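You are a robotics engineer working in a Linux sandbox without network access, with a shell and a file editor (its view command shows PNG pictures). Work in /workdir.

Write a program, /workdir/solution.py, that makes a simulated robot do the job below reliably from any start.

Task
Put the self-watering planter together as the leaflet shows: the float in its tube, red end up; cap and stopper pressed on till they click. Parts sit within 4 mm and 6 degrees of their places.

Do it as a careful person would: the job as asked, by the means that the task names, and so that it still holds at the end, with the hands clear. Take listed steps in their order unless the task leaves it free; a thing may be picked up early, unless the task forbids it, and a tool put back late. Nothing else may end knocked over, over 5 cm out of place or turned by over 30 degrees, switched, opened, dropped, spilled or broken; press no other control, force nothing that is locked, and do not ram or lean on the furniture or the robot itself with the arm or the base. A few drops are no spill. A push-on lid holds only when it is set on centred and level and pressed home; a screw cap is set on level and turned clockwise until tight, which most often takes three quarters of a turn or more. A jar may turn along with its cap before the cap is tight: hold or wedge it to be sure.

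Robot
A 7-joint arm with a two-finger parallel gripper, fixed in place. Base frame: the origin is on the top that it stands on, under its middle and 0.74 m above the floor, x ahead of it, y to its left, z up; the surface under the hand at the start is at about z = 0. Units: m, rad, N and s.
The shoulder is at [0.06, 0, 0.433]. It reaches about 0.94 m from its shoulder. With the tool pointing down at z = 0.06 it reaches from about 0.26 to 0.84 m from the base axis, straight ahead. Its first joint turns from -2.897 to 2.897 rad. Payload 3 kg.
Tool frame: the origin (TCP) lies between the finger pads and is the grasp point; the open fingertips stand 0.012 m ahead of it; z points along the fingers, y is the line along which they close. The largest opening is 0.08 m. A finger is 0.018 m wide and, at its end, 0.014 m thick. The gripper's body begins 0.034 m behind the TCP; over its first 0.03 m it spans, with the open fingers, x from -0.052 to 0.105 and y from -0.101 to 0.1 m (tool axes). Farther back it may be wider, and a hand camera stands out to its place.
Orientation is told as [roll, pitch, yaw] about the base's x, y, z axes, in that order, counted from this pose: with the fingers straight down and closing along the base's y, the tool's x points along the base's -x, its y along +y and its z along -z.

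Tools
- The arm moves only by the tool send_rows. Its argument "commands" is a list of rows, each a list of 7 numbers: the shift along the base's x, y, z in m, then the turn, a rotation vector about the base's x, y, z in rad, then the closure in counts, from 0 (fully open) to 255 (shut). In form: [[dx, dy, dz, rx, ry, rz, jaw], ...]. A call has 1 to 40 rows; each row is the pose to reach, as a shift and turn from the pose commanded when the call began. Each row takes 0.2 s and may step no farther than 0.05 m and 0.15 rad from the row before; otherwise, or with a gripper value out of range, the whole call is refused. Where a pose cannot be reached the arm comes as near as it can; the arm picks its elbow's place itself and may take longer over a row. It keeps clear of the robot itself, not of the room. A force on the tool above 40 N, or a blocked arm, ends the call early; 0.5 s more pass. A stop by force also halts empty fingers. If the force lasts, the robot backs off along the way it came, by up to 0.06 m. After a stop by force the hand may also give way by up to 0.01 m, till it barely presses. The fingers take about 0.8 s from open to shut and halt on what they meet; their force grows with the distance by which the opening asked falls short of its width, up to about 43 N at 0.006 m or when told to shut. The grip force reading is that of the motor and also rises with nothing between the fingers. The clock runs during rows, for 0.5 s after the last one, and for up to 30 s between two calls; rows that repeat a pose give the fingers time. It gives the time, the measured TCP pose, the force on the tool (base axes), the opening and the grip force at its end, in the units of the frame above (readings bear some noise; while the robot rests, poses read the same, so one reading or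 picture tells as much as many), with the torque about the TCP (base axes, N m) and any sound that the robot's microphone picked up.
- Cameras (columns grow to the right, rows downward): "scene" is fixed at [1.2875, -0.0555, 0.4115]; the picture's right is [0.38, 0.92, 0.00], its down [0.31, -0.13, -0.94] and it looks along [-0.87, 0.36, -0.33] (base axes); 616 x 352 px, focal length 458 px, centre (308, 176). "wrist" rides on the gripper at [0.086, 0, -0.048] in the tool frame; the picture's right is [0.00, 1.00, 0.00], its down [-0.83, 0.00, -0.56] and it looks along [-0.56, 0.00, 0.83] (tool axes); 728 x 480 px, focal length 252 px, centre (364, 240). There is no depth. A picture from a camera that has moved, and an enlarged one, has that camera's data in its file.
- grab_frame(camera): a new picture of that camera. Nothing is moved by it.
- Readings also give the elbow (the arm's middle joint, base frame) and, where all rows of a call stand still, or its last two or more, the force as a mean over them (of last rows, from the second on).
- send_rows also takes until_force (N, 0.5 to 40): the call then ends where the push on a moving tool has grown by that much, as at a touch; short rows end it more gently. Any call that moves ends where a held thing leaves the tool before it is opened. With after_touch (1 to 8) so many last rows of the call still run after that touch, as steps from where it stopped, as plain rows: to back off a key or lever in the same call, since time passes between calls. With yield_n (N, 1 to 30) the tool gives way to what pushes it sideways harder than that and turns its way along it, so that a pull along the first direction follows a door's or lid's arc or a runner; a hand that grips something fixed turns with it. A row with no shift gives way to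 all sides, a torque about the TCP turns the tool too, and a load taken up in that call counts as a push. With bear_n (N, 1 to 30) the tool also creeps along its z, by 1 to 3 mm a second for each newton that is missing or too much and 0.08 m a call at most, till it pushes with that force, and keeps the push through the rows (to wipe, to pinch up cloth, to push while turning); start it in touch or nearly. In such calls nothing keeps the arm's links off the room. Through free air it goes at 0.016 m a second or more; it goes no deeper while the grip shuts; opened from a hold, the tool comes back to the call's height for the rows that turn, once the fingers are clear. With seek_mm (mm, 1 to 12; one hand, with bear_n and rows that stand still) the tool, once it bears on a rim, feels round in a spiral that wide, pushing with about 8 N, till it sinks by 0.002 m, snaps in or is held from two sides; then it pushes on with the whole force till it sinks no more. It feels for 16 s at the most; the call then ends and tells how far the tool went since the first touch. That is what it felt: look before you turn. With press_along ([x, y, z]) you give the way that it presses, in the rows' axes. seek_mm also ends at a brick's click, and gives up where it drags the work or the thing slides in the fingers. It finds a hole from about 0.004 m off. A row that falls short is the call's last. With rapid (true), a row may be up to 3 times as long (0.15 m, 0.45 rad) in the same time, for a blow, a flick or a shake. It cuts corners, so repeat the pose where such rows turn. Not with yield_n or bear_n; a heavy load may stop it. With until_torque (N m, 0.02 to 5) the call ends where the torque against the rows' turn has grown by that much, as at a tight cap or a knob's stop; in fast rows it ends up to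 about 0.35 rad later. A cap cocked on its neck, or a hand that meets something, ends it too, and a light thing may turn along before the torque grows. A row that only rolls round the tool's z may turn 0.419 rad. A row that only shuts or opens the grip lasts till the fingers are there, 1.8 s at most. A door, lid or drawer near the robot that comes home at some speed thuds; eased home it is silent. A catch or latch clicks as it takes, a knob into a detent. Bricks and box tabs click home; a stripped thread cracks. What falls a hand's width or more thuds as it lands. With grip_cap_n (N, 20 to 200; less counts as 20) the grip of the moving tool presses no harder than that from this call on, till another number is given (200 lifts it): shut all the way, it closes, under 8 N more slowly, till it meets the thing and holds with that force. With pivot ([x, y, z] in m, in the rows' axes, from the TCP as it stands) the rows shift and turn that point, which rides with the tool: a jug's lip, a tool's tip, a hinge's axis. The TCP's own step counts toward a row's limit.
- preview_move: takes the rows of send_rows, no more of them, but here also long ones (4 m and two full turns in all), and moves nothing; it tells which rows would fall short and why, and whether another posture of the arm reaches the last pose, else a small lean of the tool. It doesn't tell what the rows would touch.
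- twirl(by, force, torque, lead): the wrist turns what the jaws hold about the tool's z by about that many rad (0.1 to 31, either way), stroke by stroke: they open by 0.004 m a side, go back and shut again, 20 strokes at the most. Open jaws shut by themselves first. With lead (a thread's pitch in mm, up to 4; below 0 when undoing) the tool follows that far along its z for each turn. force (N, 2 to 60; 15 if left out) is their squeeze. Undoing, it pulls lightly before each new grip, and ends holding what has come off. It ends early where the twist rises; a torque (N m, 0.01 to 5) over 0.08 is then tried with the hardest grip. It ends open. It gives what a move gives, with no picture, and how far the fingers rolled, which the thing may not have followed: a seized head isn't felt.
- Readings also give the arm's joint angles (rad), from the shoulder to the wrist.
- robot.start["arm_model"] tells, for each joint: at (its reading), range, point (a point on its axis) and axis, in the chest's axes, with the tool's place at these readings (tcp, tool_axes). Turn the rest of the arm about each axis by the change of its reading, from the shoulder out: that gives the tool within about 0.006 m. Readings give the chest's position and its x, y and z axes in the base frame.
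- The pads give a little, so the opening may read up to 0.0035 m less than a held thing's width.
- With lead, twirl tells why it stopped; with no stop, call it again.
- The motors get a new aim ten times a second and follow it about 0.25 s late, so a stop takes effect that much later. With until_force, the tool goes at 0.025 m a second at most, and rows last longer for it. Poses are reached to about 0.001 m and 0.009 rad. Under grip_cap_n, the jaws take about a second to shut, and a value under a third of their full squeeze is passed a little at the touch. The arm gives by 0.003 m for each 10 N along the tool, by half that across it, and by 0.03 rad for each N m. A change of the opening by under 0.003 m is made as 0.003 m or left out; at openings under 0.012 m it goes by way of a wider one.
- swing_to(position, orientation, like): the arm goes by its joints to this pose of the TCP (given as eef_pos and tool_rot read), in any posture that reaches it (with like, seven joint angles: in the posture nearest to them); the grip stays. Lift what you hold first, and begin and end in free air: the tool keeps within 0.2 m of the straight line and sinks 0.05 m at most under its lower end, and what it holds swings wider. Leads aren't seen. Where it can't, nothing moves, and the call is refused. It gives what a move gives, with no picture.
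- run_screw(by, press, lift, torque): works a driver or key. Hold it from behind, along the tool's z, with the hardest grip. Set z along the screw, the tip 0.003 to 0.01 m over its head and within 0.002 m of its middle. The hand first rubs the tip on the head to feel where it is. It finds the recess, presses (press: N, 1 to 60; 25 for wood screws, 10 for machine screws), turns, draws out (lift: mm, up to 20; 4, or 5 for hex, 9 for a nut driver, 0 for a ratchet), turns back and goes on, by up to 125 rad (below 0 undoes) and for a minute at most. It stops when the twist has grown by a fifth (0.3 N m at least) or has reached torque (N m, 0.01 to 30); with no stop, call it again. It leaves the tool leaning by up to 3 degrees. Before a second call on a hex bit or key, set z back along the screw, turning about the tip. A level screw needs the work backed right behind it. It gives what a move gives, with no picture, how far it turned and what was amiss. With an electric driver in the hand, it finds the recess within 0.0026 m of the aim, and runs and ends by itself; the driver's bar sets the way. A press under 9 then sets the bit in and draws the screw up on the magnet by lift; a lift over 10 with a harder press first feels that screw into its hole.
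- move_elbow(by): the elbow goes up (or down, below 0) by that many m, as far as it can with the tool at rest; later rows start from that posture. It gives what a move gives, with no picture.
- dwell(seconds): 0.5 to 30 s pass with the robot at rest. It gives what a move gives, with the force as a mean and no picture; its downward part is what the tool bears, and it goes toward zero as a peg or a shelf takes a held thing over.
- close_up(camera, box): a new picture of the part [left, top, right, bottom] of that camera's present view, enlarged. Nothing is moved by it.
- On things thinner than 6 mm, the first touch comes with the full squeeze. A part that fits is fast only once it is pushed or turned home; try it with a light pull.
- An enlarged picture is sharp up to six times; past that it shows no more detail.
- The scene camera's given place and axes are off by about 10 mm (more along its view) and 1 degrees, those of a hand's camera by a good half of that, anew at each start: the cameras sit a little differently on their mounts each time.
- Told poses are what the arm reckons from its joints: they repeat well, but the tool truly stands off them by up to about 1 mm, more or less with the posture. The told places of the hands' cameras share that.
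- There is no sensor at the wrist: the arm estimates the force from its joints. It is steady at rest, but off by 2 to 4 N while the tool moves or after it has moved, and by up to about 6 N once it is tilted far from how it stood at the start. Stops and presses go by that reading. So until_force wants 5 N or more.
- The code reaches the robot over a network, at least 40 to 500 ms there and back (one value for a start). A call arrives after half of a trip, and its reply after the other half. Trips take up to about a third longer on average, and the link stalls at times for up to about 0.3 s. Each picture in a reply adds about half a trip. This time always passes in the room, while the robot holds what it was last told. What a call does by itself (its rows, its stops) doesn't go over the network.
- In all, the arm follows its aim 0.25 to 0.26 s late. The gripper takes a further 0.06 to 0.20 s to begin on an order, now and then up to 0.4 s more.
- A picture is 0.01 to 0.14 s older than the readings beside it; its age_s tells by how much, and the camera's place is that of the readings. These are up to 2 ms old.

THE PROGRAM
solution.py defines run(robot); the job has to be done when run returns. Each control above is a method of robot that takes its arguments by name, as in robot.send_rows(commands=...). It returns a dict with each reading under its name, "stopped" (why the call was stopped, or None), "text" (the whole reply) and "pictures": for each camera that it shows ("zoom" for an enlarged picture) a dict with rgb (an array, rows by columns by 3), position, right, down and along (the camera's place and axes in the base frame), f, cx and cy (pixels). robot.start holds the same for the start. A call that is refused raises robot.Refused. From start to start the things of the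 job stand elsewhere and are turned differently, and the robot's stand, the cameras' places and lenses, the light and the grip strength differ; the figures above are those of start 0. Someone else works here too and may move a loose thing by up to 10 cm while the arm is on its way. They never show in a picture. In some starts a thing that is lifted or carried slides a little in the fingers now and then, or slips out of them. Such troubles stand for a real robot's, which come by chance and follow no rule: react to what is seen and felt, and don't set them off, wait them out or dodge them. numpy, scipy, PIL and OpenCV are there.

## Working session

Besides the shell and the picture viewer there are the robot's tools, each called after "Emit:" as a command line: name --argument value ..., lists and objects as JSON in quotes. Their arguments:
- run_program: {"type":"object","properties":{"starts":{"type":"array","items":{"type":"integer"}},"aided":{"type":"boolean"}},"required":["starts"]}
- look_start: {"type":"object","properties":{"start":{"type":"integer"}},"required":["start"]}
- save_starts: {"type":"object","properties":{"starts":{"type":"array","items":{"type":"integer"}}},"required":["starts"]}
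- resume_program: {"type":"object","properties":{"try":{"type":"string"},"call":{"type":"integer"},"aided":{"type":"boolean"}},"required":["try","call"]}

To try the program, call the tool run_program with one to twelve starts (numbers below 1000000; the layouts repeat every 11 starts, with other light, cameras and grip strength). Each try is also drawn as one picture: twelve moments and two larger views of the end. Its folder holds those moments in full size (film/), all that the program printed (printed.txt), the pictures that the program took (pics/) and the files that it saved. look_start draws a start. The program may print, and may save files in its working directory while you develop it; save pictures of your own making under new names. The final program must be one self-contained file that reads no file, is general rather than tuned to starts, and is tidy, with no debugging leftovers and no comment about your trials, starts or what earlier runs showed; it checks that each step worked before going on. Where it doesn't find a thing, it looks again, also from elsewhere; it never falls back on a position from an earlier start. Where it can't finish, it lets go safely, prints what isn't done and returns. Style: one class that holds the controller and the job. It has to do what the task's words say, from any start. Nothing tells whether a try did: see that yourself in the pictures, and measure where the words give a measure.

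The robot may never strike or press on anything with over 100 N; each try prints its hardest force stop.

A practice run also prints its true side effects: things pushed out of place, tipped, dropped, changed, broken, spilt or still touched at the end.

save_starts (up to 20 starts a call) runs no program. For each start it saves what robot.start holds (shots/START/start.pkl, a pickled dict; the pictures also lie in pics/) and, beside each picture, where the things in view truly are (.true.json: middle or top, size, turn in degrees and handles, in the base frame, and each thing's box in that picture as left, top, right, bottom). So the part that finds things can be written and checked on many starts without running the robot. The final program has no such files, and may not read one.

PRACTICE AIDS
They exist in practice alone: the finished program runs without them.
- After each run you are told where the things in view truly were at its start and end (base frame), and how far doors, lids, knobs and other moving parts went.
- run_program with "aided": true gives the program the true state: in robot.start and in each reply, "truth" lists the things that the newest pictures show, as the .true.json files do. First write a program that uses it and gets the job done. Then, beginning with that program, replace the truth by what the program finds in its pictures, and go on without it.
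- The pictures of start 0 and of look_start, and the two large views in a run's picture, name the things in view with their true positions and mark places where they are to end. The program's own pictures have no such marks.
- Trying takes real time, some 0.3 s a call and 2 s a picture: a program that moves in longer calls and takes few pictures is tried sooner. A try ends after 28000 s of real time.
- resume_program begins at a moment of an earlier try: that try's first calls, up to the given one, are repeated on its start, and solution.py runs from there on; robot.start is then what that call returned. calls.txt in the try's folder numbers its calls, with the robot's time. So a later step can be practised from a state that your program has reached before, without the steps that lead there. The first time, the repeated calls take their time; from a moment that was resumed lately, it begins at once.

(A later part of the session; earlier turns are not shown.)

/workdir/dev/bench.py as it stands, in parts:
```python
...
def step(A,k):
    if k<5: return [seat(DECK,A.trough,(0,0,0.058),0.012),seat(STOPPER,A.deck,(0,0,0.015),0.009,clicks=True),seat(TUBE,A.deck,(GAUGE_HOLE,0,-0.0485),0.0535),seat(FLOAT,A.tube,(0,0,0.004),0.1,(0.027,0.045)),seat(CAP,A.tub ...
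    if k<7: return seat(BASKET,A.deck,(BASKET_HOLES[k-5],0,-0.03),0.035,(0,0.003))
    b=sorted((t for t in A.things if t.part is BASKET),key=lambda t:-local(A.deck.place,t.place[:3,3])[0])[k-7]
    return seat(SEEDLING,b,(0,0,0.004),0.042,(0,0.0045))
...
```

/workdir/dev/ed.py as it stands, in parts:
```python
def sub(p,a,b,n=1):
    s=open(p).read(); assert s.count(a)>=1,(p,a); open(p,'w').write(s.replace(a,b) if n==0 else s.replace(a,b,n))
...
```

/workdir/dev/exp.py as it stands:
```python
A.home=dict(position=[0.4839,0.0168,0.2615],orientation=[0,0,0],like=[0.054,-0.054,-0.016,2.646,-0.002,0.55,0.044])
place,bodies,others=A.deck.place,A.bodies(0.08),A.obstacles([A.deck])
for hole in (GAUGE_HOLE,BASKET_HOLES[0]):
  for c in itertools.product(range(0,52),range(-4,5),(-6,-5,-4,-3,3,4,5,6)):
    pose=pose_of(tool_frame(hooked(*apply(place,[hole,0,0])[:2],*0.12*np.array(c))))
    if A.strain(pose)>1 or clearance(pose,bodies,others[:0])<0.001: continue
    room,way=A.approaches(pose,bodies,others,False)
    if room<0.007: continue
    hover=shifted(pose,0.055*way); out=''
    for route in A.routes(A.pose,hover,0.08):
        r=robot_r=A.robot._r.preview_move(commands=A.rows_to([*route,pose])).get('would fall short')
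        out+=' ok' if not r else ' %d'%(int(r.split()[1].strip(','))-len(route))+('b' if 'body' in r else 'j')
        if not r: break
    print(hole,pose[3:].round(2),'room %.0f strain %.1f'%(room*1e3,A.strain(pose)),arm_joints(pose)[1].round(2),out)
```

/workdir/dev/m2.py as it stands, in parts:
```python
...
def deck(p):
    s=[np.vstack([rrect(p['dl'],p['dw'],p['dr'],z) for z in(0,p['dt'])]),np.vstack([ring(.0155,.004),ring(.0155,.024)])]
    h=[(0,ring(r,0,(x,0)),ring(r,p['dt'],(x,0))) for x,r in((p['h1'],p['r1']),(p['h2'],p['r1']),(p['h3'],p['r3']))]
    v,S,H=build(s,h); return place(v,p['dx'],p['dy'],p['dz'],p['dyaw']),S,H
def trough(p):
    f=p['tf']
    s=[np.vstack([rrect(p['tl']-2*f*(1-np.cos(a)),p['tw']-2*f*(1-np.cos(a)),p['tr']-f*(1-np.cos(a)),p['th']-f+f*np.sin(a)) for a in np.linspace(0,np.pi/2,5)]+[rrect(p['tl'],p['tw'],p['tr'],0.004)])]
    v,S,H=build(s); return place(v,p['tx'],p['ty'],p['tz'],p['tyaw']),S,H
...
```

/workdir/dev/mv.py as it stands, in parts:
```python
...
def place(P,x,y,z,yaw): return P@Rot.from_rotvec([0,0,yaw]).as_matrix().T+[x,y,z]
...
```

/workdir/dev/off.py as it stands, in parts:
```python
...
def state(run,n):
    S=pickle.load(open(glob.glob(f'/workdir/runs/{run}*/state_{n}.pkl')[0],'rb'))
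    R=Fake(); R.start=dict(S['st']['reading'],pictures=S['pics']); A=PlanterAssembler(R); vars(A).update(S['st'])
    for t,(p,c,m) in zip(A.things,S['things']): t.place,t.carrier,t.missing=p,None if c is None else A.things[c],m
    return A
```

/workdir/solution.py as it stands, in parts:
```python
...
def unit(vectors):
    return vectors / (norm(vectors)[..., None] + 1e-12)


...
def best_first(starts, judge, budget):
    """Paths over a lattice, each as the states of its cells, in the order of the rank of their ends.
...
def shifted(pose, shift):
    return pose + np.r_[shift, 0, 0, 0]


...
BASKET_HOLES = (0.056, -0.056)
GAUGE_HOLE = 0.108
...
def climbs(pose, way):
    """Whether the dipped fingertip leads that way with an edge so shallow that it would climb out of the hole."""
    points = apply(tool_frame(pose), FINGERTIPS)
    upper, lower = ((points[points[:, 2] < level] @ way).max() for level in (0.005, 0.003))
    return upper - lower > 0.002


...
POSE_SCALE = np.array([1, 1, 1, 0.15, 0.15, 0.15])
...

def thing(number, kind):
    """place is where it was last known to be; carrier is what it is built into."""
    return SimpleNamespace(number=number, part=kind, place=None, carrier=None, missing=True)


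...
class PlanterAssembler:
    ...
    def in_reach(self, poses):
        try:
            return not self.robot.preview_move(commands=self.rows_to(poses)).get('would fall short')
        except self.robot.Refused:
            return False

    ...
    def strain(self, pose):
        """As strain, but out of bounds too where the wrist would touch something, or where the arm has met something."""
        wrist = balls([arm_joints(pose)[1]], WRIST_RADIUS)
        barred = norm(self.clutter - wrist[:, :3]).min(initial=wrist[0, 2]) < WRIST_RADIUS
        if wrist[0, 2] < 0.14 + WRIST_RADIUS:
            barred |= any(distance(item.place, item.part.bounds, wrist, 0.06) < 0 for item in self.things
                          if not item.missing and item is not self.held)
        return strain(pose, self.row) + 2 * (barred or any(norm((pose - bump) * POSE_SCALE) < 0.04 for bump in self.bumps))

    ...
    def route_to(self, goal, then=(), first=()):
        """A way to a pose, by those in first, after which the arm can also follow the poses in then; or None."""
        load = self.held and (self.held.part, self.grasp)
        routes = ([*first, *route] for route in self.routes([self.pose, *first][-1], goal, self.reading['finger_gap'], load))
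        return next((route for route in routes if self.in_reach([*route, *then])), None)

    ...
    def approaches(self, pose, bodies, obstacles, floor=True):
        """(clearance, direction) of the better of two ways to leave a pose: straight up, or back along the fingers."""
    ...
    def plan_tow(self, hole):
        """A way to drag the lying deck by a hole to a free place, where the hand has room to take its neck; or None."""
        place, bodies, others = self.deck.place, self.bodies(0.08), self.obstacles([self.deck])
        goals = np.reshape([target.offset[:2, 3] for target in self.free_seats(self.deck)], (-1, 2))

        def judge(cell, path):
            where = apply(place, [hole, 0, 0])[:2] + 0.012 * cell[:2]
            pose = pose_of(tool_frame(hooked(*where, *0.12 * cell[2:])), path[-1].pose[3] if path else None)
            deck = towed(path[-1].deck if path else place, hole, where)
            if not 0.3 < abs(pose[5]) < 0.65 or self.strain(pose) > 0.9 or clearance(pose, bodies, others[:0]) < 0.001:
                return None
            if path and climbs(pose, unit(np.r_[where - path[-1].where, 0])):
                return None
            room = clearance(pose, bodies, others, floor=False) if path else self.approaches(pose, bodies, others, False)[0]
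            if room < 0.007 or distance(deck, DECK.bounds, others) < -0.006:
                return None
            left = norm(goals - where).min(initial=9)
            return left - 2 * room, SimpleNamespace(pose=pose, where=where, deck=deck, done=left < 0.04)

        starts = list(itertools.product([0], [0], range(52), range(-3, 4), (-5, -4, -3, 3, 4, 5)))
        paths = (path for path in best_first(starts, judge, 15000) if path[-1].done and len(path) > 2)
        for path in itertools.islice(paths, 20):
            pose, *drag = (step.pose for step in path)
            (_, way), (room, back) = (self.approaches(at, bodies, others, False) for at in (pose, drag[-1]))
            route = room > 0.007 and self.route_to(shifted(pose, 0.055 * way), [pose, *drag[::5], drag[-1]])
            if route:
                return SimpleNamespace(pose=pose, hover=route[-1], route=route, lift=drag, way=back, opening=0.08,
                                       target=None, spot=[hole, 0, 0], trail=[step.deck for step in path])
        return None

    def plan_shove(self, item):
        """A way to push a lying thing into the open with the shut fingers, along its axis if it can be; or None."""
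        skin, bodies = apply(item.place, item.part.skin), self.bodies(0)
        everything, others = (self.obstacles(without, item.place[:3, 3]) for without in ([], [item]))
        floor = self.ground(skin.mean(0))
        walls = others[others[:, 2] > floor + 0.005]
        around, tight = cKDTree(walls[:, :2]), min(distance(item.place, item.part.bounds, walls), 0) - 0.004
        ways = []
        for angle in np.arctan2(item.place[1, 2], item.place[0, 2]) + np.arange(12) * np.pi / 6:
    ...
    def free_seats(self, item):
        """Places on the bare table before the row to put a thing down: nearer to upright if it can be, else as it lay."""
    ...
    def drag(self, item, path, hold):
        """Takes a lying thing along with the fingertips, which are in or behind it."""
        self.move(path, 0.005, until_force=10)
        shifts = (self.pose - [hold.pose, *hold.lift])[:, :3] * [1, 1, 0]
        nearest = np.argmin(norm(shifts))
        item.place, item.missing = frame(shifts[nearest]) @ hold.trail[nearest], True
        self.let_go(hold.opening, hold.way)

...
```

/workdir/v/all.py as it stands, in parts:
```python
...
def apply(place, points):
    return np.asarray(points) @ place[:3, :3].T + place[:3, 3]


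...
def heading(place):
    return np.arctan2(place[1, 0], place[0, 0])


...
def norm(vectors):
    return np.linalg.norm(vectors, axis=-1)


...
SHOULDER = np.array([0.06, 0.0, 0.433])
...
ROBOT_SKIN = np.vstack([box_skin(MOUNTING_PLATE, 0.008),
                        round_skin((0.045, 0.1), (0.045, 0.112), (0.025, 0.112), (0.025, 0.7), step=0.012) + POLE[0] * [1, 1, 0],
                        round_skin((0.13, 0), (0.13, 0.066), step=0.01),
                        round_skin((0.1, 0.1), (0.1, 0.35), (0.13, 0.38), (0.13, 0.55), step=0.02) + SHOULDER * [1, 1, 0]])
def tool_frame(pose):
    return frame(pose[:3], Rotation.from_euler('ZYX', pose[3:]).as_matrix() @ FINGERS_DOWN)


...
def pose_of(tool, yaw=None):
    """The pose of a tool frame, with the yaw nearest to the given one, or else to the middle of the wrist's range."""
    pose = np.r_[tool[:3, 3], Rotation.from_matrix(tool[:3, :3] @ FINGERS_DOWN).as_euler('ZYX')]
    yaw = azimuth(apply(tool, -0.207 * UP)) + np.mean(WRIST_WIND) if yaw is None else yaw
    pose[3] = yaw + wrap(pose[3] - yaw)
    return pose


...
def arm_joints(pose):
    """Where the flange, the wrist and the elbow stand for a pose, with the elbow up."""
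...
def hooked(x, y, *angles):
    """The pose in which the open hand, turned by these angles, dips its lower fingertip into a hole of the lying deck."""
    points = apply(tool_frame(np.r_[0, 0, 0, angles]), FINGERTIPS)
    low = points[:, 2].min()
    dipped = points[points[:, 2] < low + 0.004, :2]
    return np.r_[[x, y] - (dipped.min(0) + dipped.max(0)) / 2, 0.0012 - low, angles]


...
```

```bash
cd /workdir; wc -l runs/035_start30/printed.txt; python3 - <<'E'
import re,numpy as np
ok=[];bad=[]
for l in open('runs/035_start30/printed.txt'):
    m=re.match(r'(\S+) \[(.*?)\] room (\S+) strain (\S+) \[(.*?)\](.*)',l)
    if not m: continue
    r=[float(m[1]),*map(float,m[2].split()),float(m[3]),float(m[4]),*map(float,m[5].split())]
    (ok if 'ok' in m[6] else bad).append(r)
ok=np.array(ok);bad=np.array(bad)
print(len(ok),len(bad))
np.set_printoptions(linewidth=200,suppress=True)
print(bad)
import matplotlib
E
cat mk.sh; cat dev/trace.py; cat dev/off.py
```

```text
213 runs/035_start30/printed.txt
175 38
[[ 0.108  0.72   0.24   0.36   8.     0.8   -0.09   0.23   0.2  ]
 [ 0.108  0.96   0.12   0.36  11.     1.    -0.1    0.23   0.2  ]
 [ 0.108  4.32  -0.12  -0.6    9.     0.8   -0.07   0.21   0.18 ]
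 [ 0.108  4.32  -0.12  -0.48  12.     0.9   -0.09   0.22   0.2  ]
 [ 0.108  4.32   0.    -0.72   9.     1.    -0.07   0.18   0.16 ]
 [ 0.108  4.32   0.    -0.6   12.     1.    -0.08   0.19   0.18 ]
 [ 0.108  4.44  -0.24  -0.72   8.     0.5   -0.05   0.23   0.18 ]
 [ 0.108  4.44  -0.12  -0.72  12.     0.7   -0.06   0.21   0.18 ]
 [ 0.108  4.44  -0.12  -0.6   12.     0.8   -0.07   0.22   0.19 ]
 [ 0.108  4.44   0.    -0.72  12.     0.9   -0.06   0.19   0.17 ]
 [ 0.108  4.44   0.    -0.6   12.     0.9   -0.08   0.2    0.18 ]
 [ 0.108  4.44   0.    -0.48  12.     1.    -0.09   0.21   0.19 ]
 [ 0.108  4.56  -0.24  -0.72  12.     0.4   -0.05   0.24   0.19 ]
 [ 0.108  4.56  -0.12  -0.72  12.     0.6   -0.06   0.22   0.18 ]
 [ 0.108  4.56  -0.12  -0.6   12.     0.7   -0.07   0.23   0.19 ]
 [ 0.108  4.56   0.    -0.72  12.     0.8   -0.06   0.2    0.18 ]
 [ 0.108  4.56   0.    -0.6   12.     0.9   -0.07   0.21   0.19 ]
 [ 0.108  4.56   0.    -0.48  12.     1.    -0.09   0.21   0.2  ]
 [ 0.108  4.56   0.12  -0.72  11.     0.9   -0.06   0.18   0.17 ]
 [ 0.108  4.68  -0.12  -0.72   9.     0.5   -0.05   0.23   0.19 ]
 [ 0.108  4.68  -0.12  -0.6    9.     0.6   -0.07   0.24   0.2  ]
 [ 0.108  4.68   0.    -0.72  12.     0.7   -0.06   0.21   0.18 ]
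 [ 0.108  4.68   0.    -0.6   12.     0.8   -0.07   0.21   0.19 ]
 [ 0.108  4.68   0.    -0.48  12.     0.9   -0.09   0.22   0.2  ]
 [ 0.108  4.68   0.12  -0.72  12.     0.8   -0.06   0.19   0.17 ]
 [ 0.108  4.68   0.12  -0.6   11.     0.9   -0.07   0.19   0.18 ]
 [ 0.108  4.8    0.    -0.48  12.     0.9   -0.09   0.22   0.2  ]
 [ 0.108  4.8    0.12  -0.72  10.     0.7   -0.06   0.2    0.18 ]
 [ 0.108  4.8    0.12  -0.6   12.     0.9   -0.07   0.2    0.19 ]
 [ 0.108  4.92   0.    -0.48  12.     0.8   -0.09   0.23   0.21 ]
 [ 0.108  4.92   0.12  -0.48  12.     1.    -0.09   0.21   0.2  ]
 [ 0.108  5.04   0.    -0.48  12.     0.8   -0.09   0.24   0.21 ]
 [ 0.108  5.04   0.12  -0.48  12.     0.9   -0.08   0.21   0.2  ]
 [ 0.108  5.16   0.12  -0.48  11.     0.8   -0.08   0.22   0.21 ]
 [ 0.108  5.28   0.12  -0.48  10.     0.8   -0.08   0.23   0.21 ]
 [ 0.108  5.28   0.12  -0.36   7.     1.    -0.1    0.22   0.21 ]
 [ 0.108  5.4    0.12  -0.48  11.     0.7   -0.08   0.23   0.22 ]
 [ 0.108  5.52   0.12  -0.48   8.     0.7   -0.08   0.24   0.22 ]]
#!/bin/sh
cd /workdir
if [ "$1" = final ]; then cat src/*.py > solution.py; else cat src/*.py dev/trace.py > solution.py; fi
python3 -m py_compile solution.py && wc -l solution.py


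# ---- development only
import pickle, time, os
_LOG=[]; _T={'truth':[]}
_N={'planter trough':'trough','planter deck':'deck','filler stopper':'stopper','gauge tube':'tube','gauge float':'float','gauge cap':'cap','net basket':'basket','seedling plug':'seedling','seedling board':'board'}
np.set_printoptions(precision=3,suppress=True,linewidth=200)
_F=open('trace.txt','w')
def _p(*a): print(*a,file=_F,flush=True)
def _err(item,place=None):
    place=item.place if place is None else place
    if place is None: return 'None'
    c=apply(place,item.part.middle if item.part is not BOARD else [0,0,.018]); L=[t for t in _T['truth'] if _N.get(t['name'])==item.part.name]
    if not L: return '%s@%s'%(item.part.name,c)
    t=min(L,key=lambda t:norm(c-t['centre']))
    return '%s@%s err%s'%(item.part.name,c,((c-t['centre'])*1e3).round(1))+(' dyaw%.1f'%np.degrees(wrap(heading(place)-np.radians(t['yaw']),item.part.symmetry)) if item.part.symmetry else '')+' tilt%.1f/%s'%(np.degrees(tilt(place)),t['tilt'])
class _Proxy:
    def __init__(s,r): s._r=r; s.start=r.start; s.Refused=r.Refused; s.n=0
    def __getattr__(s,name):
        def f(**k):
            s.n+=1
            A=_T.get('A'); D=_T.get('drop')
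            if name=='send_rows' and D and A.held and _T.get('carry') and A.held.part.name in D and D[A.held.part.name]:
                rows=[list(x) for x in k['commands']]; f=D[A.held.part.name].pop(0)
                if f>=0:
                    i=min(len(rows)-1,int(f if f>=1 else f*len(rows))); j=255*(1-(A.width+0.012)/0.08)
                    rows=rows[:i+1]+[x[:6]+[j] for x in (rows[i+1:]+[rows[-1]]*5)[:4]]
                    s._r.send_rows(commands=rows[-40:] if len(rows)<=40 else rows[:40]); k=dict(commands=[[0]*6+[255]]); _p('DROP',A.held.part.name,i)
            try: r=getattr(s._r,name)(**k)
            except s._r.Refused as e: _p('   #%d REFUSED'%s.n,name,str(e)[:200]); raise
            if r.get('truth') and r.get('pictures'): _T['truth']=r['truth']
            A=_T.get('A')
            if name=='preview_move':
                if r.get('would fall short'): _p('   #%d preview %d rows:'%(s.n,len(k['commands'])),str(r['would fall short'])[:130])
            elif name in('grab_frame','close_up'):
                _LOG.append(dict(tag='c%d'%s.n,pics={k:dict(p,rgb=cv2.imencode('.jpg',p['rgb'],[1,97])[1].tobytes()) for k,p in r['pictures'].items()},gains=A.gains,pos=A.reading['eef_pos'],rot=A.reading['tool_rot'],gap=A.reading['finger_gap'],truth=_T['truth'],mount=A.mount,grasp=A.grasp,held=A.held and A.held.part.name,places=[(t.part.name,t.place) for t in A.things]))
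            else:
                _p('   #%d t%.0f %s'%(s.n,r['time'],name[:5]),np.array(r['eef_pos']),np.array(r['tool_rot'][::-1]).round(2),'gap',r['finger_gap'],'F',r['wrist_force'],'q',np.array(r['joint angles']).round(1),k.get('until_force',''),r.get('heard') or '',(r['stopped'] or '').replace('the force on the tool changed by as much as was asked','touch').split(';')[0][11:120],(r['text'][:300] if 'seek_mm' in k else ''))
            return r
        return f
def _wrap(name,show):
    f=getattr(PlanterAssembler,name)
    def g(self,*a,**k):
        t0=time.process_time(); r=f(self,*a,**k)
        _p(name,'#%d'%self.robot.n,'%.1fs'%(time.process_time()-t0),show(self,r,*a)); return r
    setattr(PlanterAssembler,name,g)
_wrap('study',lambda s,r,*a:(s.mount[:3,3]*1e3).round(1).tolist()+[t.part.name for t in s.things if t.missing])
_wrap('survey',lambda s,r:'\n   '+'\n   '.join(_err(t) for t in s.things))
_wrap('plan',lambda s,r,i,t,h:(i.part.name,r and (r.pose,round(r.opening,3),r.way,round(r.cost,2))))
_wrap('plan_tow',lambda s,r,h:r and (r.pose,len(r.lift),r.lift[-1],r.spot))
_wrap('drag',lambda s,r,i,*a:_err(i))
_wrap('plan_shove',lambda s,r,h:r and (r.pose,r.lift[-1]))
_wrap('refresh',lambda s,r,v,i:(r,_err(i)))
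_wrap('find',lambda s,r,i:(r,_err(i)))
_wrap('pick',lambda s,r,i,t:(bool(r),i.part.name,'drag' if r and not r.target else 'aside' if r and not r.target.carrier else ''))
_wrap('find_planter',lambda s,r:(r,_err(s.trough)))
_wrap('between_fingers',lambda s,r,i:(r,_err(i)))
_wrap('sight_load',lambda s,r,v:(_err(s.held,tool_frame(s.pose)@s.grasp),round(support(v,s.held.part,tool_frame(s.pose)@s.grasp),2)))
_wrap('sight_planter',lambda s,r,v:(r,_err(s.deck if s.deck.carrier else s.trough)))
_wrap('insert',lambda s,r,t:(r,t.part.name))
_wrap('lower',lambda s,r,t,h,d,sp:(r,t.part.name,((s.pose-h)[:3]*1e3).round(1),round(d*1e3),h[3:].round(2)))
_wrap('inspect',lambda s,r,i,t:(r,_err(i),(local(t.carrier.place@t.offset,i.place[:3,3])*1e3).round(1)))
for _n in globals().get('_MORE',()): _wrap(_n,lambda s,r,*a:str(r)[:60])
_send=PlanterAssembler.send
def _send2(s,poses,**o):
    r=_send(s,poses,**o)
    if not s.reading['stopped']: _p('      off',((s.pose-poses[-1])*1e3).round(1).tolist())
    return r
PlanterAssembler.send=_send2
_bring=PlanterAssembler.bring_over
def _bring2(s,t):
    _T['carry']=bool(t.carrier)
    try: return _bring(s,t)
    finally: _T['carry']=False
PlanterAssembler.bring_over=_bring2
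_locate=locate
def locate(views,looks,hints,ground):
    r=_locate(views,looks,hints,ground); _p('locate',len(views),len(hints),round(r[0],2),apply(r[1],looks.middle),round(np.degrees(tilt(r[1])))); return r
_wrap('low_way',lambda s,r,g:np.array(r)[:,:4].round(2).tolist() if r else r)
_wrap('twist',lambda s,r,i,t:(r,_err(i)))
_PARTS={p.name:p for p in (TROUGH,BOARD,DECK,STOPPER,TUBE,FLOAT,CAP,BASKET,SEEDLING)}
_build=PlanterAssembler.build_in; _T['done']=[]; _T['skip']=[]
def _build2(s,target):
    if _T['skip']:
        i=_T['skip'].pop(0); _T['done'].append(i)
        if i<0: r=thing(-1,target.part); r.place=seat_place(target); return r
        return s.things[i]
    ids=[id(t) for t in s.things]
    st={k:v for k,v in vars(s).items() if k not in('robot','things','trough','deck','stopper','cap','float','board','tube','held')}
    pickle.dump(dict(st=st,things=[(t.place,t.carrier and ids.index(id(t.carrier)),t.missing) for t in s.things],done=_T['done'],pics=_T['pics']),open('state_%d.pkl'%s.robot.n,'wb'))
    _p('STEP #%d'%s.robot.n,target.part.name)
    r=_build(s,target) if target.carrier.carrier or target.carrier is s.trough else None
    if not r and _T['drop'] and target.part is not DECK:
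        print('FAIL',target.part.name); r=thing(-1,target.part); r.place=seat_place(target); _T['done'].append(-1); return r
    if r: _T['done'].append(ids.index(id(r)))
    return r
PlanterAssembler.build_in=_build2
def run(robot):
    P=_Proxy(robot); S=None
    rng=np.random.default_rng(int(robot.start['pictures']['wrist']['rgb'].sum()) if 'pictures' in robot.start and robot.start['pictures'] else 0)
    R=lambda:float(rng.integers(1,5)) if rng.random()<0.7 else float(rng.uniform(0.2,0.9))
    _T['drop']=eval(open('/workdir/dev/drops.txt').read(),dict(R=R))
    if robot.start['time']>1:
        path=open('/workdir/dev/resume.txt').read().strip(); S=pickle.load(open(path,'rb')); P.n=int(path.split('_')[-1][:-4])
        P.start=dict(robot.start,pictures=S['pics'])
    _T['pics']={'wrist':P.start['pictures']['wrist']}
    A=_T['A']=PlanterAssembler(P)
    if S:
        vars(A).update(S['st']); _T['skip']=list(S['done'])
        for t,(p,c,m) in zip(A.things,S['things']): t.place,t.carrier,t.missing=p,None if c is None else A.things[c],m
        A.survey=lambda:vars(A).pop('survey'); A.find_planter=lambda:bool(vars(A).pop('find_planter'))
    if S and os.path.exists('/workdir/dev/exp.py'): A.run=lambda:exec(open('/workdir/dev/exp.py').read(),dict(globals(),A=A))
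    try: A.run()
    finally: pickle.dump(_LOG,open('log.pkl','wb'))
import sys; sys.path.insert(0,'/workdir/dev')
from lib import *
class Fake:
    class Refused(Exception): pass
    def preview_move(s,**k): return {}
def state(run,n):
    S=pickle.load(open(glob.glob(f'/workdir/runs/{run}*/state_{n}.pkl')[0],'rb'))
    R=Fake(); R.start=dict(S['st']['reading'],pictures=S['pics']); A=PlanterAssembler(R); vars(A).update(S['st'])
    for t,(p,c,m) in zip(A.things,S['things']): t.place,t.carrier,t.missing=p,None if c is None else A.things[c],m
    return ATraceback (most recent call last):
  File "<stdin>", line 12, in <module>
ModuleNotFoundError: No module named 'matplotlib'
```

```bash
cd /workdir/dev; rm -f exp.py; cat > t41.py <<'E'
from off import *
import re
A=state('034_start30',31)
tree=cKDTree(ROBOT_SKIN)
rows=[]
for l in open('../runs/035_start30/printed.txt'):
    m=re.match(r'(\S+) \[(.*?)\] room (\S+) strain (\S+) \[(.*?)\](.*)',l)
    if not m: continue
    h=float(m[1]); ang=np.array(list(map(float,m[2].split())))
    pose=pose_of(tool_frame(hooked(*apply(A.deck.place,[h,0,0])[:2],*ang)))
    f,w,e=arm_joints(pose)
    d=tree.query([f,w,*np.linspace(w,e,5)[1:3]])[0]
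    rows.append([h,*ang,*d,norm(w-SHOULDER),0 if 'ok' not in m[6] else 1 if m[6].split()[0]!='ok' else 2])
rows=np.array(rows); np.set_printoptions(precision=3,suppress=True,linewidth=200)
for k in (0,1,2):
    r=rows[rows[:,-1]==k]; print(k,len(r)); print(np.quantile(r[:,4:9],[0,.1,.5,.9,1],axis=0))
E
python3 t41.py
```

```text
0 38
[[0.085 0.057 0.058 0.059 0.342]
 [0.092 0.061 0.063 0.066 0.343]
 [0.109 0.073 0.076 0.079 0.35 ]
 [0.134 0.085 0.095 0.101 0.358]
 [0.149 0.091 0.114 0.118 0.363]]
1 4
[[0.12  0.074 0.077 0.079 0.357]
 [0.121 0.075 0.078 0.081 0.358]
 [0.123 0.08  0.085 0.089 0.361]
 [0.131 0.086 0.092 0.097 0.365]
 [0.134 0.088 0.093 0.098 0.366]]
2 171
[[0.103 0.058 0.059 0.059 0.356]
 [0.125 0.071 0.069 0.068 0.363]
 [0.159 0.104 0.104 0.094 0.387]
 [0.209 0.156 0.132 0.117 0.448]
 [0.216 0.173 0.152 0.132 0.464]]
```

```bash
cd /workdir; cat dev/ed.py; python3 - <<'E'
exec(open('dev/ed.py').read())
sub(D,'''        goals = np.reshape([target.offset[:2, 3] for target in self.free_seats(self.deck)], (-1, 2))
''','''        goals = np.reshape([target.offset[:2, 3] for target in self.free_seats(self.deck)], (-1, 2))
        barred = []
''')
sub(D,'''            if path and climbs(pose, unit(np.r_[where - path[-1].where, 0])):
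''','''            if among(pose, barred) or path and climbs(pose, unit(np.r_[where - path[-1].where, 0])):
''')
s=open(D).read()
i=s.index("        paths = (path for path in best_first(starts, judge, 15000)"); j=s.index("    def plan_shove")
s=s[:i]+'''        for _ in range(15):
            path = next((path for path in best_first(starts, judge, 15000) if path[-1].done and len(path) > 2), None)
            if path is None:
                break
            pose, *drag = (step.pose for step in path)
            (_, way), (room, back) = (self.approaches(at, bodies, others, False) for at in (pose, drag[-1]))
            hover, stages = shifted(pose, 0.055 * way), [pose, *drag[::4], drag[-1]]
            route = self.route_to(hover, stages) or self.route_to(hover, [pose])
            beyond = [stage for count, stage in enumerate(stages, 1) if not (route and self.in_reach(route + stages[:count]))]
            if not beyond and room > 0.007:
                return SimpleNamespace(pose=pose, hover=hover, route=route, lift=drag, way=back, opening=0.08,
                                       target=None, spot=[hole, 0, 0], trail=[step.deck for step in path])
            barred.append([*beyond, drag[-1]][0])
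        return None

'''+s[j:]
s=s.replace("any(norm((pose - bump) * POSE_SCALE) < 0.04 for bump in self.bumps))","among(pose, self.bumps))")
s=s.replace('''def thing(number, kind):''','''def among(pose, poses):
    return any(norm((pose - other) * POSE_SCALE) < 0.04 for other in poses)


def thing(number, kind):''')
open(D,'w').write(s)
E
./mk.sh; cd dev; cat > t42.py <<'E'
from off import *
import time,sys
A=state(sys.argv[1],int(sys.argv[2]))
np.set_printoptions(precision=2,suppress=True,linewidth=200)
def ir(poses):
    return all(norm(arm_joints(p)[1]-SHOULDER)>0.362 or arm_joints(p)[1][2]>0.24 for p in poses)
A.in_reach=ir
import solution
bf=solution.best_first
def bf2(*a):
    t=time.time(); n=0
    for p in bf(*a):
        n+=1
        if p[-1].done and len(p)>2: print('round',n,len(p),p[0].pose,p[-1].pose,'%.1fs'%(time.time()-t))
        yield p
solution.best_first=bf2
for h in (GAUGE_HOLE,*BASKET_HOLES):
    t=time.time(); r=A.plan_tow(h); print(h,r and (r.pose,len(r.lift),r.lift[-1]),time.time()-t)
E
cat lib.py | head -20; python3 t42.py 034_start30 31
```

```text
def sub(p,a,b,n=1):
    s=open(p).read(); assert s.count(a)>=1,(p,a); open(p,'w').write(s.replace(a,b) if n==0 else s.replace(a,b,n))
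def between(p,a,b,new):
    s=open(p).read(); i=s.index(a); j=s.index(b,i); open(p,'w').write(s[:i]+new+s[j:])
A,B,C,D=('/workdir/src/a_geometry.py','/workdir/src/b_parts.py','/workdir/src/c_vision.py','/workdir/src/d_job.py'); T='/workdir/dev/trace.py'
2040 solution.py
import pickle,glob,sys,time,os,json
src=''.join(open(f).read() for f in sorted(glob.glob('/workdir/src/*.py')))
exec(compile(src,'/workdir/v/all.py','exec'),globals()); open('/workdir/v/all.py','w').write(src)
np.set_printoptions(precision=3,suppress=True,linewidth=170)
NAMES={'planter trough':TROUGH,'planter deck':DECK,'filler stopper':STOPPER,'gauge tube':TUBE,'gauge float':FLOAT,'gauge cap':CAP,'net basket':BASKET,'seedling plug':SEEDLING,'seedling board':BOARD}
PARTS={p.name:p for p in NAMES.values()}
def load(run,mount=None,tags=None):
    L=pickle.load(open(glob.glob(f'/workdir/runs/{run}*/log.pkl')[0],'rb')); out={}; gains=None
    for e in L:
        p=e['pics'].get('zoom') or e['pics'].get('wrist')
        if p is None or 'scene' in e['pics']: continue
        if gains is None and 'gains' not in e: gains=colour_cast(p['rgb'])
        if tags and e['tag'] not in tags: continue
        if isinstance(p['rgb'],bytes): p['rgb']=cv2.imdecode(np.frombuffer(p['rgb'],'u1'),1)
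        T=frame(e['pos'],Rotation.from_euler('xyz',e['rot']).as_matrix()@FINGERS_DOWN)
        v=screened(make_view(p,e.get('gains',gains),e['mount'] if mount is None else mount),[(T,finger_boxes(e['gap'])),(np.eye(4),[MOUNTING_PLATE,POLE])]); v.truth=e['truth']; v.tool=T; v.gap=e['gap']; v.e=e
        tag=e['tag']
        while tag in out: tag+="'"
        out[tag]=v
    return out
0.108 None 94.89726495742798
0.056 None 78.66680216789246
-0.056 None 1.3758695125579834
```

```bash
cd /workdir/dev; sed -i 's/^import solution$/import lib as solution/; s/for h in (GAUGE_HOLE,\*BASKET_HOLES)/for h in (GAUGE_HOLE,)/' t42.py; python3 t42.py 034_start30 31; python3 - <<'E'
from off import *
A=state('034_start30',31)
print(A.deck.place, [t.offset[:2,3] for t in A.free_seats(A.deck)], A.trough.place[:3,3], heading(A.trough.place), A.row)
E
```

```text
round 446 48 [-0.22  0.31  0.04  4.44 -0.36 -0.48] [ 0.19  0.34  0.04  4.44  0.   -0.6 ] 17.1s
round 1081 50 [-0.22  0.31  0.04  4.32 -0.12 -0.48] [ 0.2   0.34  0.04  4.44  0.   -0.6 ] 28.3s
0.108 None 100.79791259765625
[[ 0.413 -0.911  0.    -0.226]
 [ 0.911  0.413  0.     0.198]
 [ 0.     0.     1.    -0.   ]
 [ 0.     0.     0.     1.   ]] [array([0.294, 0.42 ]), array([0.241, 0.367])] [0.017 0.449 0.   ] 0.4828005704211967 [[ 0.707 -0.707  0.     0.253]
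 [ 0.707  0.707  0.     0.647]
 [ 0.     0.     1.     0.   ]
 [ 0.     0.     0.     1.   ]]
```

Emit:
look_start --start 30

```text
time: 0.0
eef_pos: [0.0794, 0.3941, 0.3611]
tool_rot: [0.0, 0.0, -0.002]
wrist_force: [0.0, 0.0, 0.0]
torque: [0.0, 0.0, 0.0]
finger_gap: 0.0801
grip_force: 0.1
joint angles: [1.262, -0.384, 0.264, 2.655, 0.129, 0.862, 1.422]
elbow: [0.026, -0.0361, 0.7561]
chest position: [0.0001, -0.0001, 0.4329]
chest axes: [[1.0, 0.0002, 0.0], [-0.0002, 1.0, 0.0], [0.0, 0.0, 1.0]]
pictures: runs/036_start30/pics/000_scene.png, runs/036_start30/pics/000_wrist.png
```

View /workdir/runs/036_start30/pics/000_scene.png

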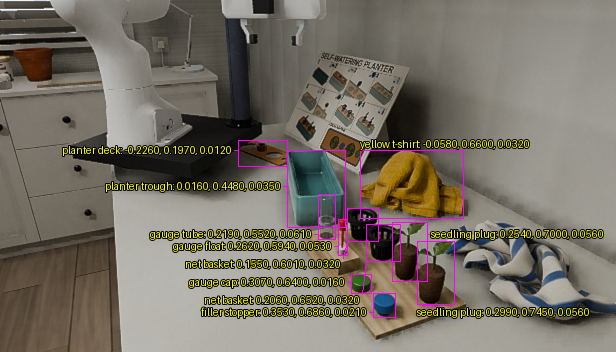

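```bash
cd /workdir; ls runs | grep -E "start(8|19|30|41)$"; for r in runs/0{2,3}*_start{8,19}; do echo $r; grep -h "plan_tow\|^drag" $r/trace.txt 2>/dev/null | cut -c1-250; done
```

```text
007_start8
010_start8
019_start8
020_start8
021_start8
022_start8
023_start8
024_start8
025_start8
026_start8
027_start8
028_start8
033_start30
034_start30
034_start41
035_start30
036_start30
runs/020_start8
runs/021_start8
plan_tow #67 32.4s None
plan_tow #67 0.9s None
plan_tow #107 30.6s None
plan_tow #107 0.9s None
runs/022_start8
runs/023_start8
plan_tow #27 21.3s (array([-0.222,  0.316,  0.033,  4.32 , -0.24 , -0.36 ]), 37, array([ 0.075,  0.309,  0.033,  4.8  ,  0.24 , -0.36 ]), 0.108)
runs/024_start8
plan_tow #27 23.5s (array([-0.222,  0.316,  0.033,  4.32 , -0.24 , -0.36 ]), 37, array([ 0.075,  0.309,  0.033,  4.8  ,  0.24 , -0.36 ]), 0.108)
runs/025_start8
plan_tow #30 24.2s (array([-0.222,  0.316,  0.033,  4.32 , -0.24 , -0.36 ]), 37, array([ 0.075,  0.309,  0.033,  4.8  ,  0.24 , -0.36 ]), 0.108)
runs/026_start8
runs/027_start8
plan_tow #30 15.2s (array([-0.222,  0.316,  0.033,  4.32 , -0.24 , -0.36 ]), 56, array([ 0.196,  0.391,  0.033,  4.56 ,  0.36 , -0.36 ]), 0.108)
plan_tow #63 11.5s (array([-0.081,  0.32 ,  0.038,  4.32 ,  0.24 , -0.48 ]), 32, array([ 0.206,  0.381,  0.038,  4.56 ,  0.24 , -0.48 ]), 0.108)
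runs/028_start8
runs/02*_start19
runs/03*_start8
runs/03*_start19
```

```bash
cd /workdir; awk '{print}' runs/035_start30/printed.txt | sed 's/\[ */[/g' | awk '$1==0.108 {y=substr($2,2)+0; if (y>3.0) print}' | grep ok | cut -c1-90; grep "^0.056" runs/035_start30/printed.txt | cut -c1-90; grep -n "preview" runs/034_start30/trace.txt | head -5 | cut -c1-260
```

```text
0.108 [4.2  -0.12 -0.36] room 9 strain 1.0 [-0.1   0.23  0.2 ]  ok
0.108 [4.32 -0.36 -0.48] room 8 strain 0.5 [-0.07  0.26  0.2 ]  ok
0.108 [4.32 -0.24 -0.48] room 11 strain 0.7 [-0.08  0.24  0.2 ]  ok
0.108 [4.44 -0.48 -0.6 ] room 10 strain 0.3 [-0.05  0.28  0.19]  ok
0.108 [4.44 -0.48 -0.48] room 8 strain 0.4 [-0.07  0.29  0.2 ]  ok
0.108 [4.44 -0.36 -0.6 ] room 12 strain 0.4 [-0.06  0.26  0.19]  ok
0.108 [4.44 -0.36 -0.48] room 12 strain 0.5 [-0.07  0.27  0.2 ]  ok
0.108 [4.44 -0.24 -0.6 ] room 12 strain 0.6 [-0.07  0.24  0.19]  ok
0.108 [4.44 -0.24 -0.48] room 12 strain 0.7 [-0.08  0.25  0.2 ]  ok
0.108 [4.44 -0.12 -0.48] room 12 strain 0.8 [-0.09  0.23  0.2 ]  ok
0.108 [4.44 -0.12 -0.36] room 12 strain 0.9 [-0.1   0.24  0.21]  ok
0.108 [4.56 -0.36 -0.6 ] room 7 strain 0.4 [-0.06  0.27  0.2 ]  ok
0.108 [4.56 -0.24 -0.6 ] room 12 strain 0.5 [-0.07  0.25  0.2 ]  ok
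0.108 [4.56 -0.24 -0.48] room 12 strain 0.6 [-0.08  0.26  0.21]  ok
0.108 [4.56 -0.24 -0.36] room 12 strain 0.8 [-0.1   0.27  0.22]  ok
0.108 [4.56 -0.12 -0.48] room 12 strain 0.8 [-0.09  0.24  0.2 ]  ok
0.108 [4.56 -0.12 -0.36] room 12 strain 0.9 [-0.1   0.24  0.21]  ok
0.108 [4.68 -0.36 -0.36] room 9 strain 0.6 [-0.1   0.3   0.22]  ok
0.108 [4.68 -0.24 -0.36] room 12 strain 0.8 [-0.1   0.27  0.22]  ok
0.108 [4.68 -0.12 -0.48] room 11 strain 0.8 [-0.09  0.24  0.21]  ok
0.108 [4.68 -0.12 -0.36] room 12 strain 0.9 [-0.11  0.25  0.22]  ok
0.108 [4.8  -0.24 -0.36] room 7 strain 0.8 [-0.11  0.28  0.22]  ok
0.108 [4.8  -0.12 -0.48] room 8 strain 0.7 [-0.09  0.25  0.21]  ok
0.108 [4.8  -0.12 -0.36] room 12 strain 0.9 [-0.11  0.25  0.22]  ok
0.108 [4.92 -0.12 -0.48] room 9 strain 0.7 [-0.09  0.26  0.22]  ok
0.108 [4.92 -0.12 -0.36] room 12 strain 0.9 [-0.11  0.25  0.22]  ok
0.108 [4.92  0.   -0.36] room 12 strain 1.0 [-0.1   0.23  0.21]  ok
0.108 [5.04 -0.12 -0.48] room 11 strain 0.7 [-0.09  0.26  0.22]  ok
0.108 [5.04 -0.12 -0.36] room 12 strain 0.9 [-0.11  0.26  0.23]  ok
0.108 [5.04  0.   -0.36] room 12 strain 1.0 [-0.1   0.23  0.22]  ok
0.108 [5.16 -0.12 -0.48] room 12 strain 0.7 [-0.1   0.27  0.23]  ok
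0.108 [5.16 -0.12 -0.36] room 10 strain 0.9 [-0.11  0.26  0.23]  ok
0.108 [5.16  0.   -0.48] room 12 strain 0.8 [-0.09  0.24  0.22]  ok
0.108 [5.16  0.   -0.36] room 12 strain 0.9 [-0.11  0.24  0.22]  ok
0.108 [5.28 -0.12 -0.48] room 12 strain 0.7 [-0.1   0.27  0.23]  ok
0.108 [5.28  0.   -0.48] room 12 strain 0.7 [-0.09  0.25  0.22]  ok
0.108 [5.28  0.   -0.36] room 12 strain 0.9 [-0.11  0.24  0.22]  ok
0.108 [5.4   0.   -0.48] room 12 strain 0.7 [-0.09  0.26  0.23]  ok
0.108 [5.4  -0.   -0.36] room 12 strain 0.9 [-0.11  0.24  0.23]  ok
0.108 [5.52 -0.12 -0.48] room 7 strain 0.7 [-0.11  0.28  0.24]  ok
0.108 [5.52 -0.12 -0.36] room 9 strain 0.9 [-0.12  0.27  0.24]  ok
0.108 [5.52  0.   -0.48] room 12 strain 0.7 [-0.09  0.26  0.23]  ok
0.108 [5.52  0.   -0.36] room 12 strain 0.9 [-0.11  0.25  0.23]  ok
0.108 [5.64 -0.12 -0.6 ] room 8 strain 0.7 [-0.1   0.31  0.24]  ok
0.108 [5.64 -0.12 -0.48] room 9 strain 0.8 [-0.11  0.29  0.24]  ok
0.108 [5.64 -0.12 -0.36] room 10 strain 1.0 [-0.13  0.27  0.24]  ok
0.108 [5.64  0.   -0.48] room 12 strain 0.7 [-0.1   0.27  0.23]  ok
0.108 [5.64  0.   -0.36] room 8 strain 0.9 [-0.11  0.25  0.23]  ok
0.108 [5.76 -0.12 -0.6 ] room 9 strain 0.9 [-0.11  0.31  0.24]  ok
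0.108 [5.76 -0.12 -0.48] room 12 strain 0.8 [-0.12  0.29  0.24]  ok
0.108 [5.76 -0.12 -0.36] room 7 strain 1.0 [-0.13  0.27  0.25]  ok
0.056 [1.32 0.48 0.36] room 9 strain 0.8 [-0.1   0.26  0.21]  ok
0.056 [1.44 0.36 0.36] room 9 strain 0.9 [-0.11  0.25  0.21]  ok
0.056 [1.44 0.48 0.36] room 12 strain 0.8 [-0.11  0.27  0.21]  ok
0.056 [1.44 0.48 0.48] room 7 strain 0.7 [-0.09  0.26  0.2 ]  ok
0.056 [ 4.44 -0.48 -0.36] room 7 strain 0.8 [-0.1   0.26  0.21]  ok
0.056 [ 4.56 -0.48 -0.6 ] room 9 strain 0.6 [-0.07  0.25  0.19]  ok
0.056 [ 4.56 -0.48 -0.48] room 11 strain 0.7 [-0.09  0.26  0.2 ]  ok
0.056 [ 4.56 -0.48 -0.36] room 12 strain 0.8 [-0.11  0.27  0.21]  ok
0.056 [ 4.56 -0.36 -0.36] room 10 strain 0.9 [-0.11  0.25  0.21]  ok
0.056 [ 4.68 -0.48 -0.6 ] room 12 strain 0.6 [-0.08  0.26  0.2 ]  ok
0.056 [ 4.68 -0.48 -0.48] room 12 strain 0.7 [-0.09  0.27  0.21]  ok
0.056 [ 4.68 -0.48 -0.36] room 12 strain 0.8 [-0.11  0.28  0.22]  ok
0.056 [ 4.68 -0.36 -0.48] room 8 strain 0.8 [-0.1   0.25  0.21]  ok
0.056 [ 4.68 -0.36 -0.36] room 12 strain 1.0 [-0.12  0.25  0.22]  ok
0.056 [ 4.8  -0.48 -0.6 ] room 12 strain 0.6 [-0.08  0.27  0.2 ]  ok
0.056 [ 4.8  -0.48 -0.48] room 12 strain 0.7 [-0.1   0.28  0.21]  ok
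0.056 [ 4.8  -0.48 -0.36] room 10 strain 0.8 [-0.12  0.28  0.22]  ok
0.056 [ 4.8  -0.36 -0.36] room 9 strain 1.0 [-0.12  0.26  0.22]  ok
0.056 [ 4.92 -0.48 -0.6 ] room 12 strain 0.6 [-0.09  0.29  0.21]  ok
0.056 [ 4.92 -0.48 -0.48] room 11 strain 0.7 [-0.11  0.29  0.22]  ok
0.056 [ 4.92 -0.48 -0.36] room 12 strain 0.9 [-0.13  0.29  0.22]  ok
0.056 [ 5.04 -0.48 -0.6 ] room 12 strain 0.6 [-0.1   0.3   0.21]  ok
0.056 [ 5.04 -0.48 -0.48] room 11 strain 0.8 [-0.12  0.29  0.22]  ok
0.056 [ 5.04 -0.48 -0.36] room 9 strain 0.9 [-0.14  0.29  0.23]  ok
0.056 [ 5.16 -0.48 -0.6 ] room 11 strain 0.7 [-0.11  0.3   0.21]  ok
0.056 [ 5.16 -0.48 -0.48] room 8 strain 0.8 [-0.13  0.3   0.22]  ok
0.056 [ 5.28 -0.48 -0.6 ] room 9 strain 0.7 [-0.12  0.31  0.22]  ok
47:   #32 preview 18 rows: row 11, 12, 13, 14, 15, 16, 17 (row 11: the arm would meet the robot's body; short by 0.006 m and 0.017 rad; another posture of th
48:   #33 preview 15 rows: row 2, 3, 4, 5, 6, 7, 8, 9 (row 2: joint 1, 7 at its end (1 is at the shoulder); short by 0.108 m and 0.96 rad; another posture of
49:   #34 preview 20 rows: row 13, 14, 15, 16, 17, 18, 19 (row 13: the arm would meet the robot's body; short by 0.006 m and 0.017 rad; another posture of th
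50:   #35 preview 18 rows: row 11, 12, 13, 14, 15, 16, 17 (row 11: the arm would meet the robot's body; short by 0.005 m and 0.017 rad; another posture of th
51:   #36 preview 15 rows: row 2, 3, 4, 5, 6, 7 (row 2: the arm would meet the robot's body; short by 0.085 m and 0.768 rad; another posture of the arm reach
```

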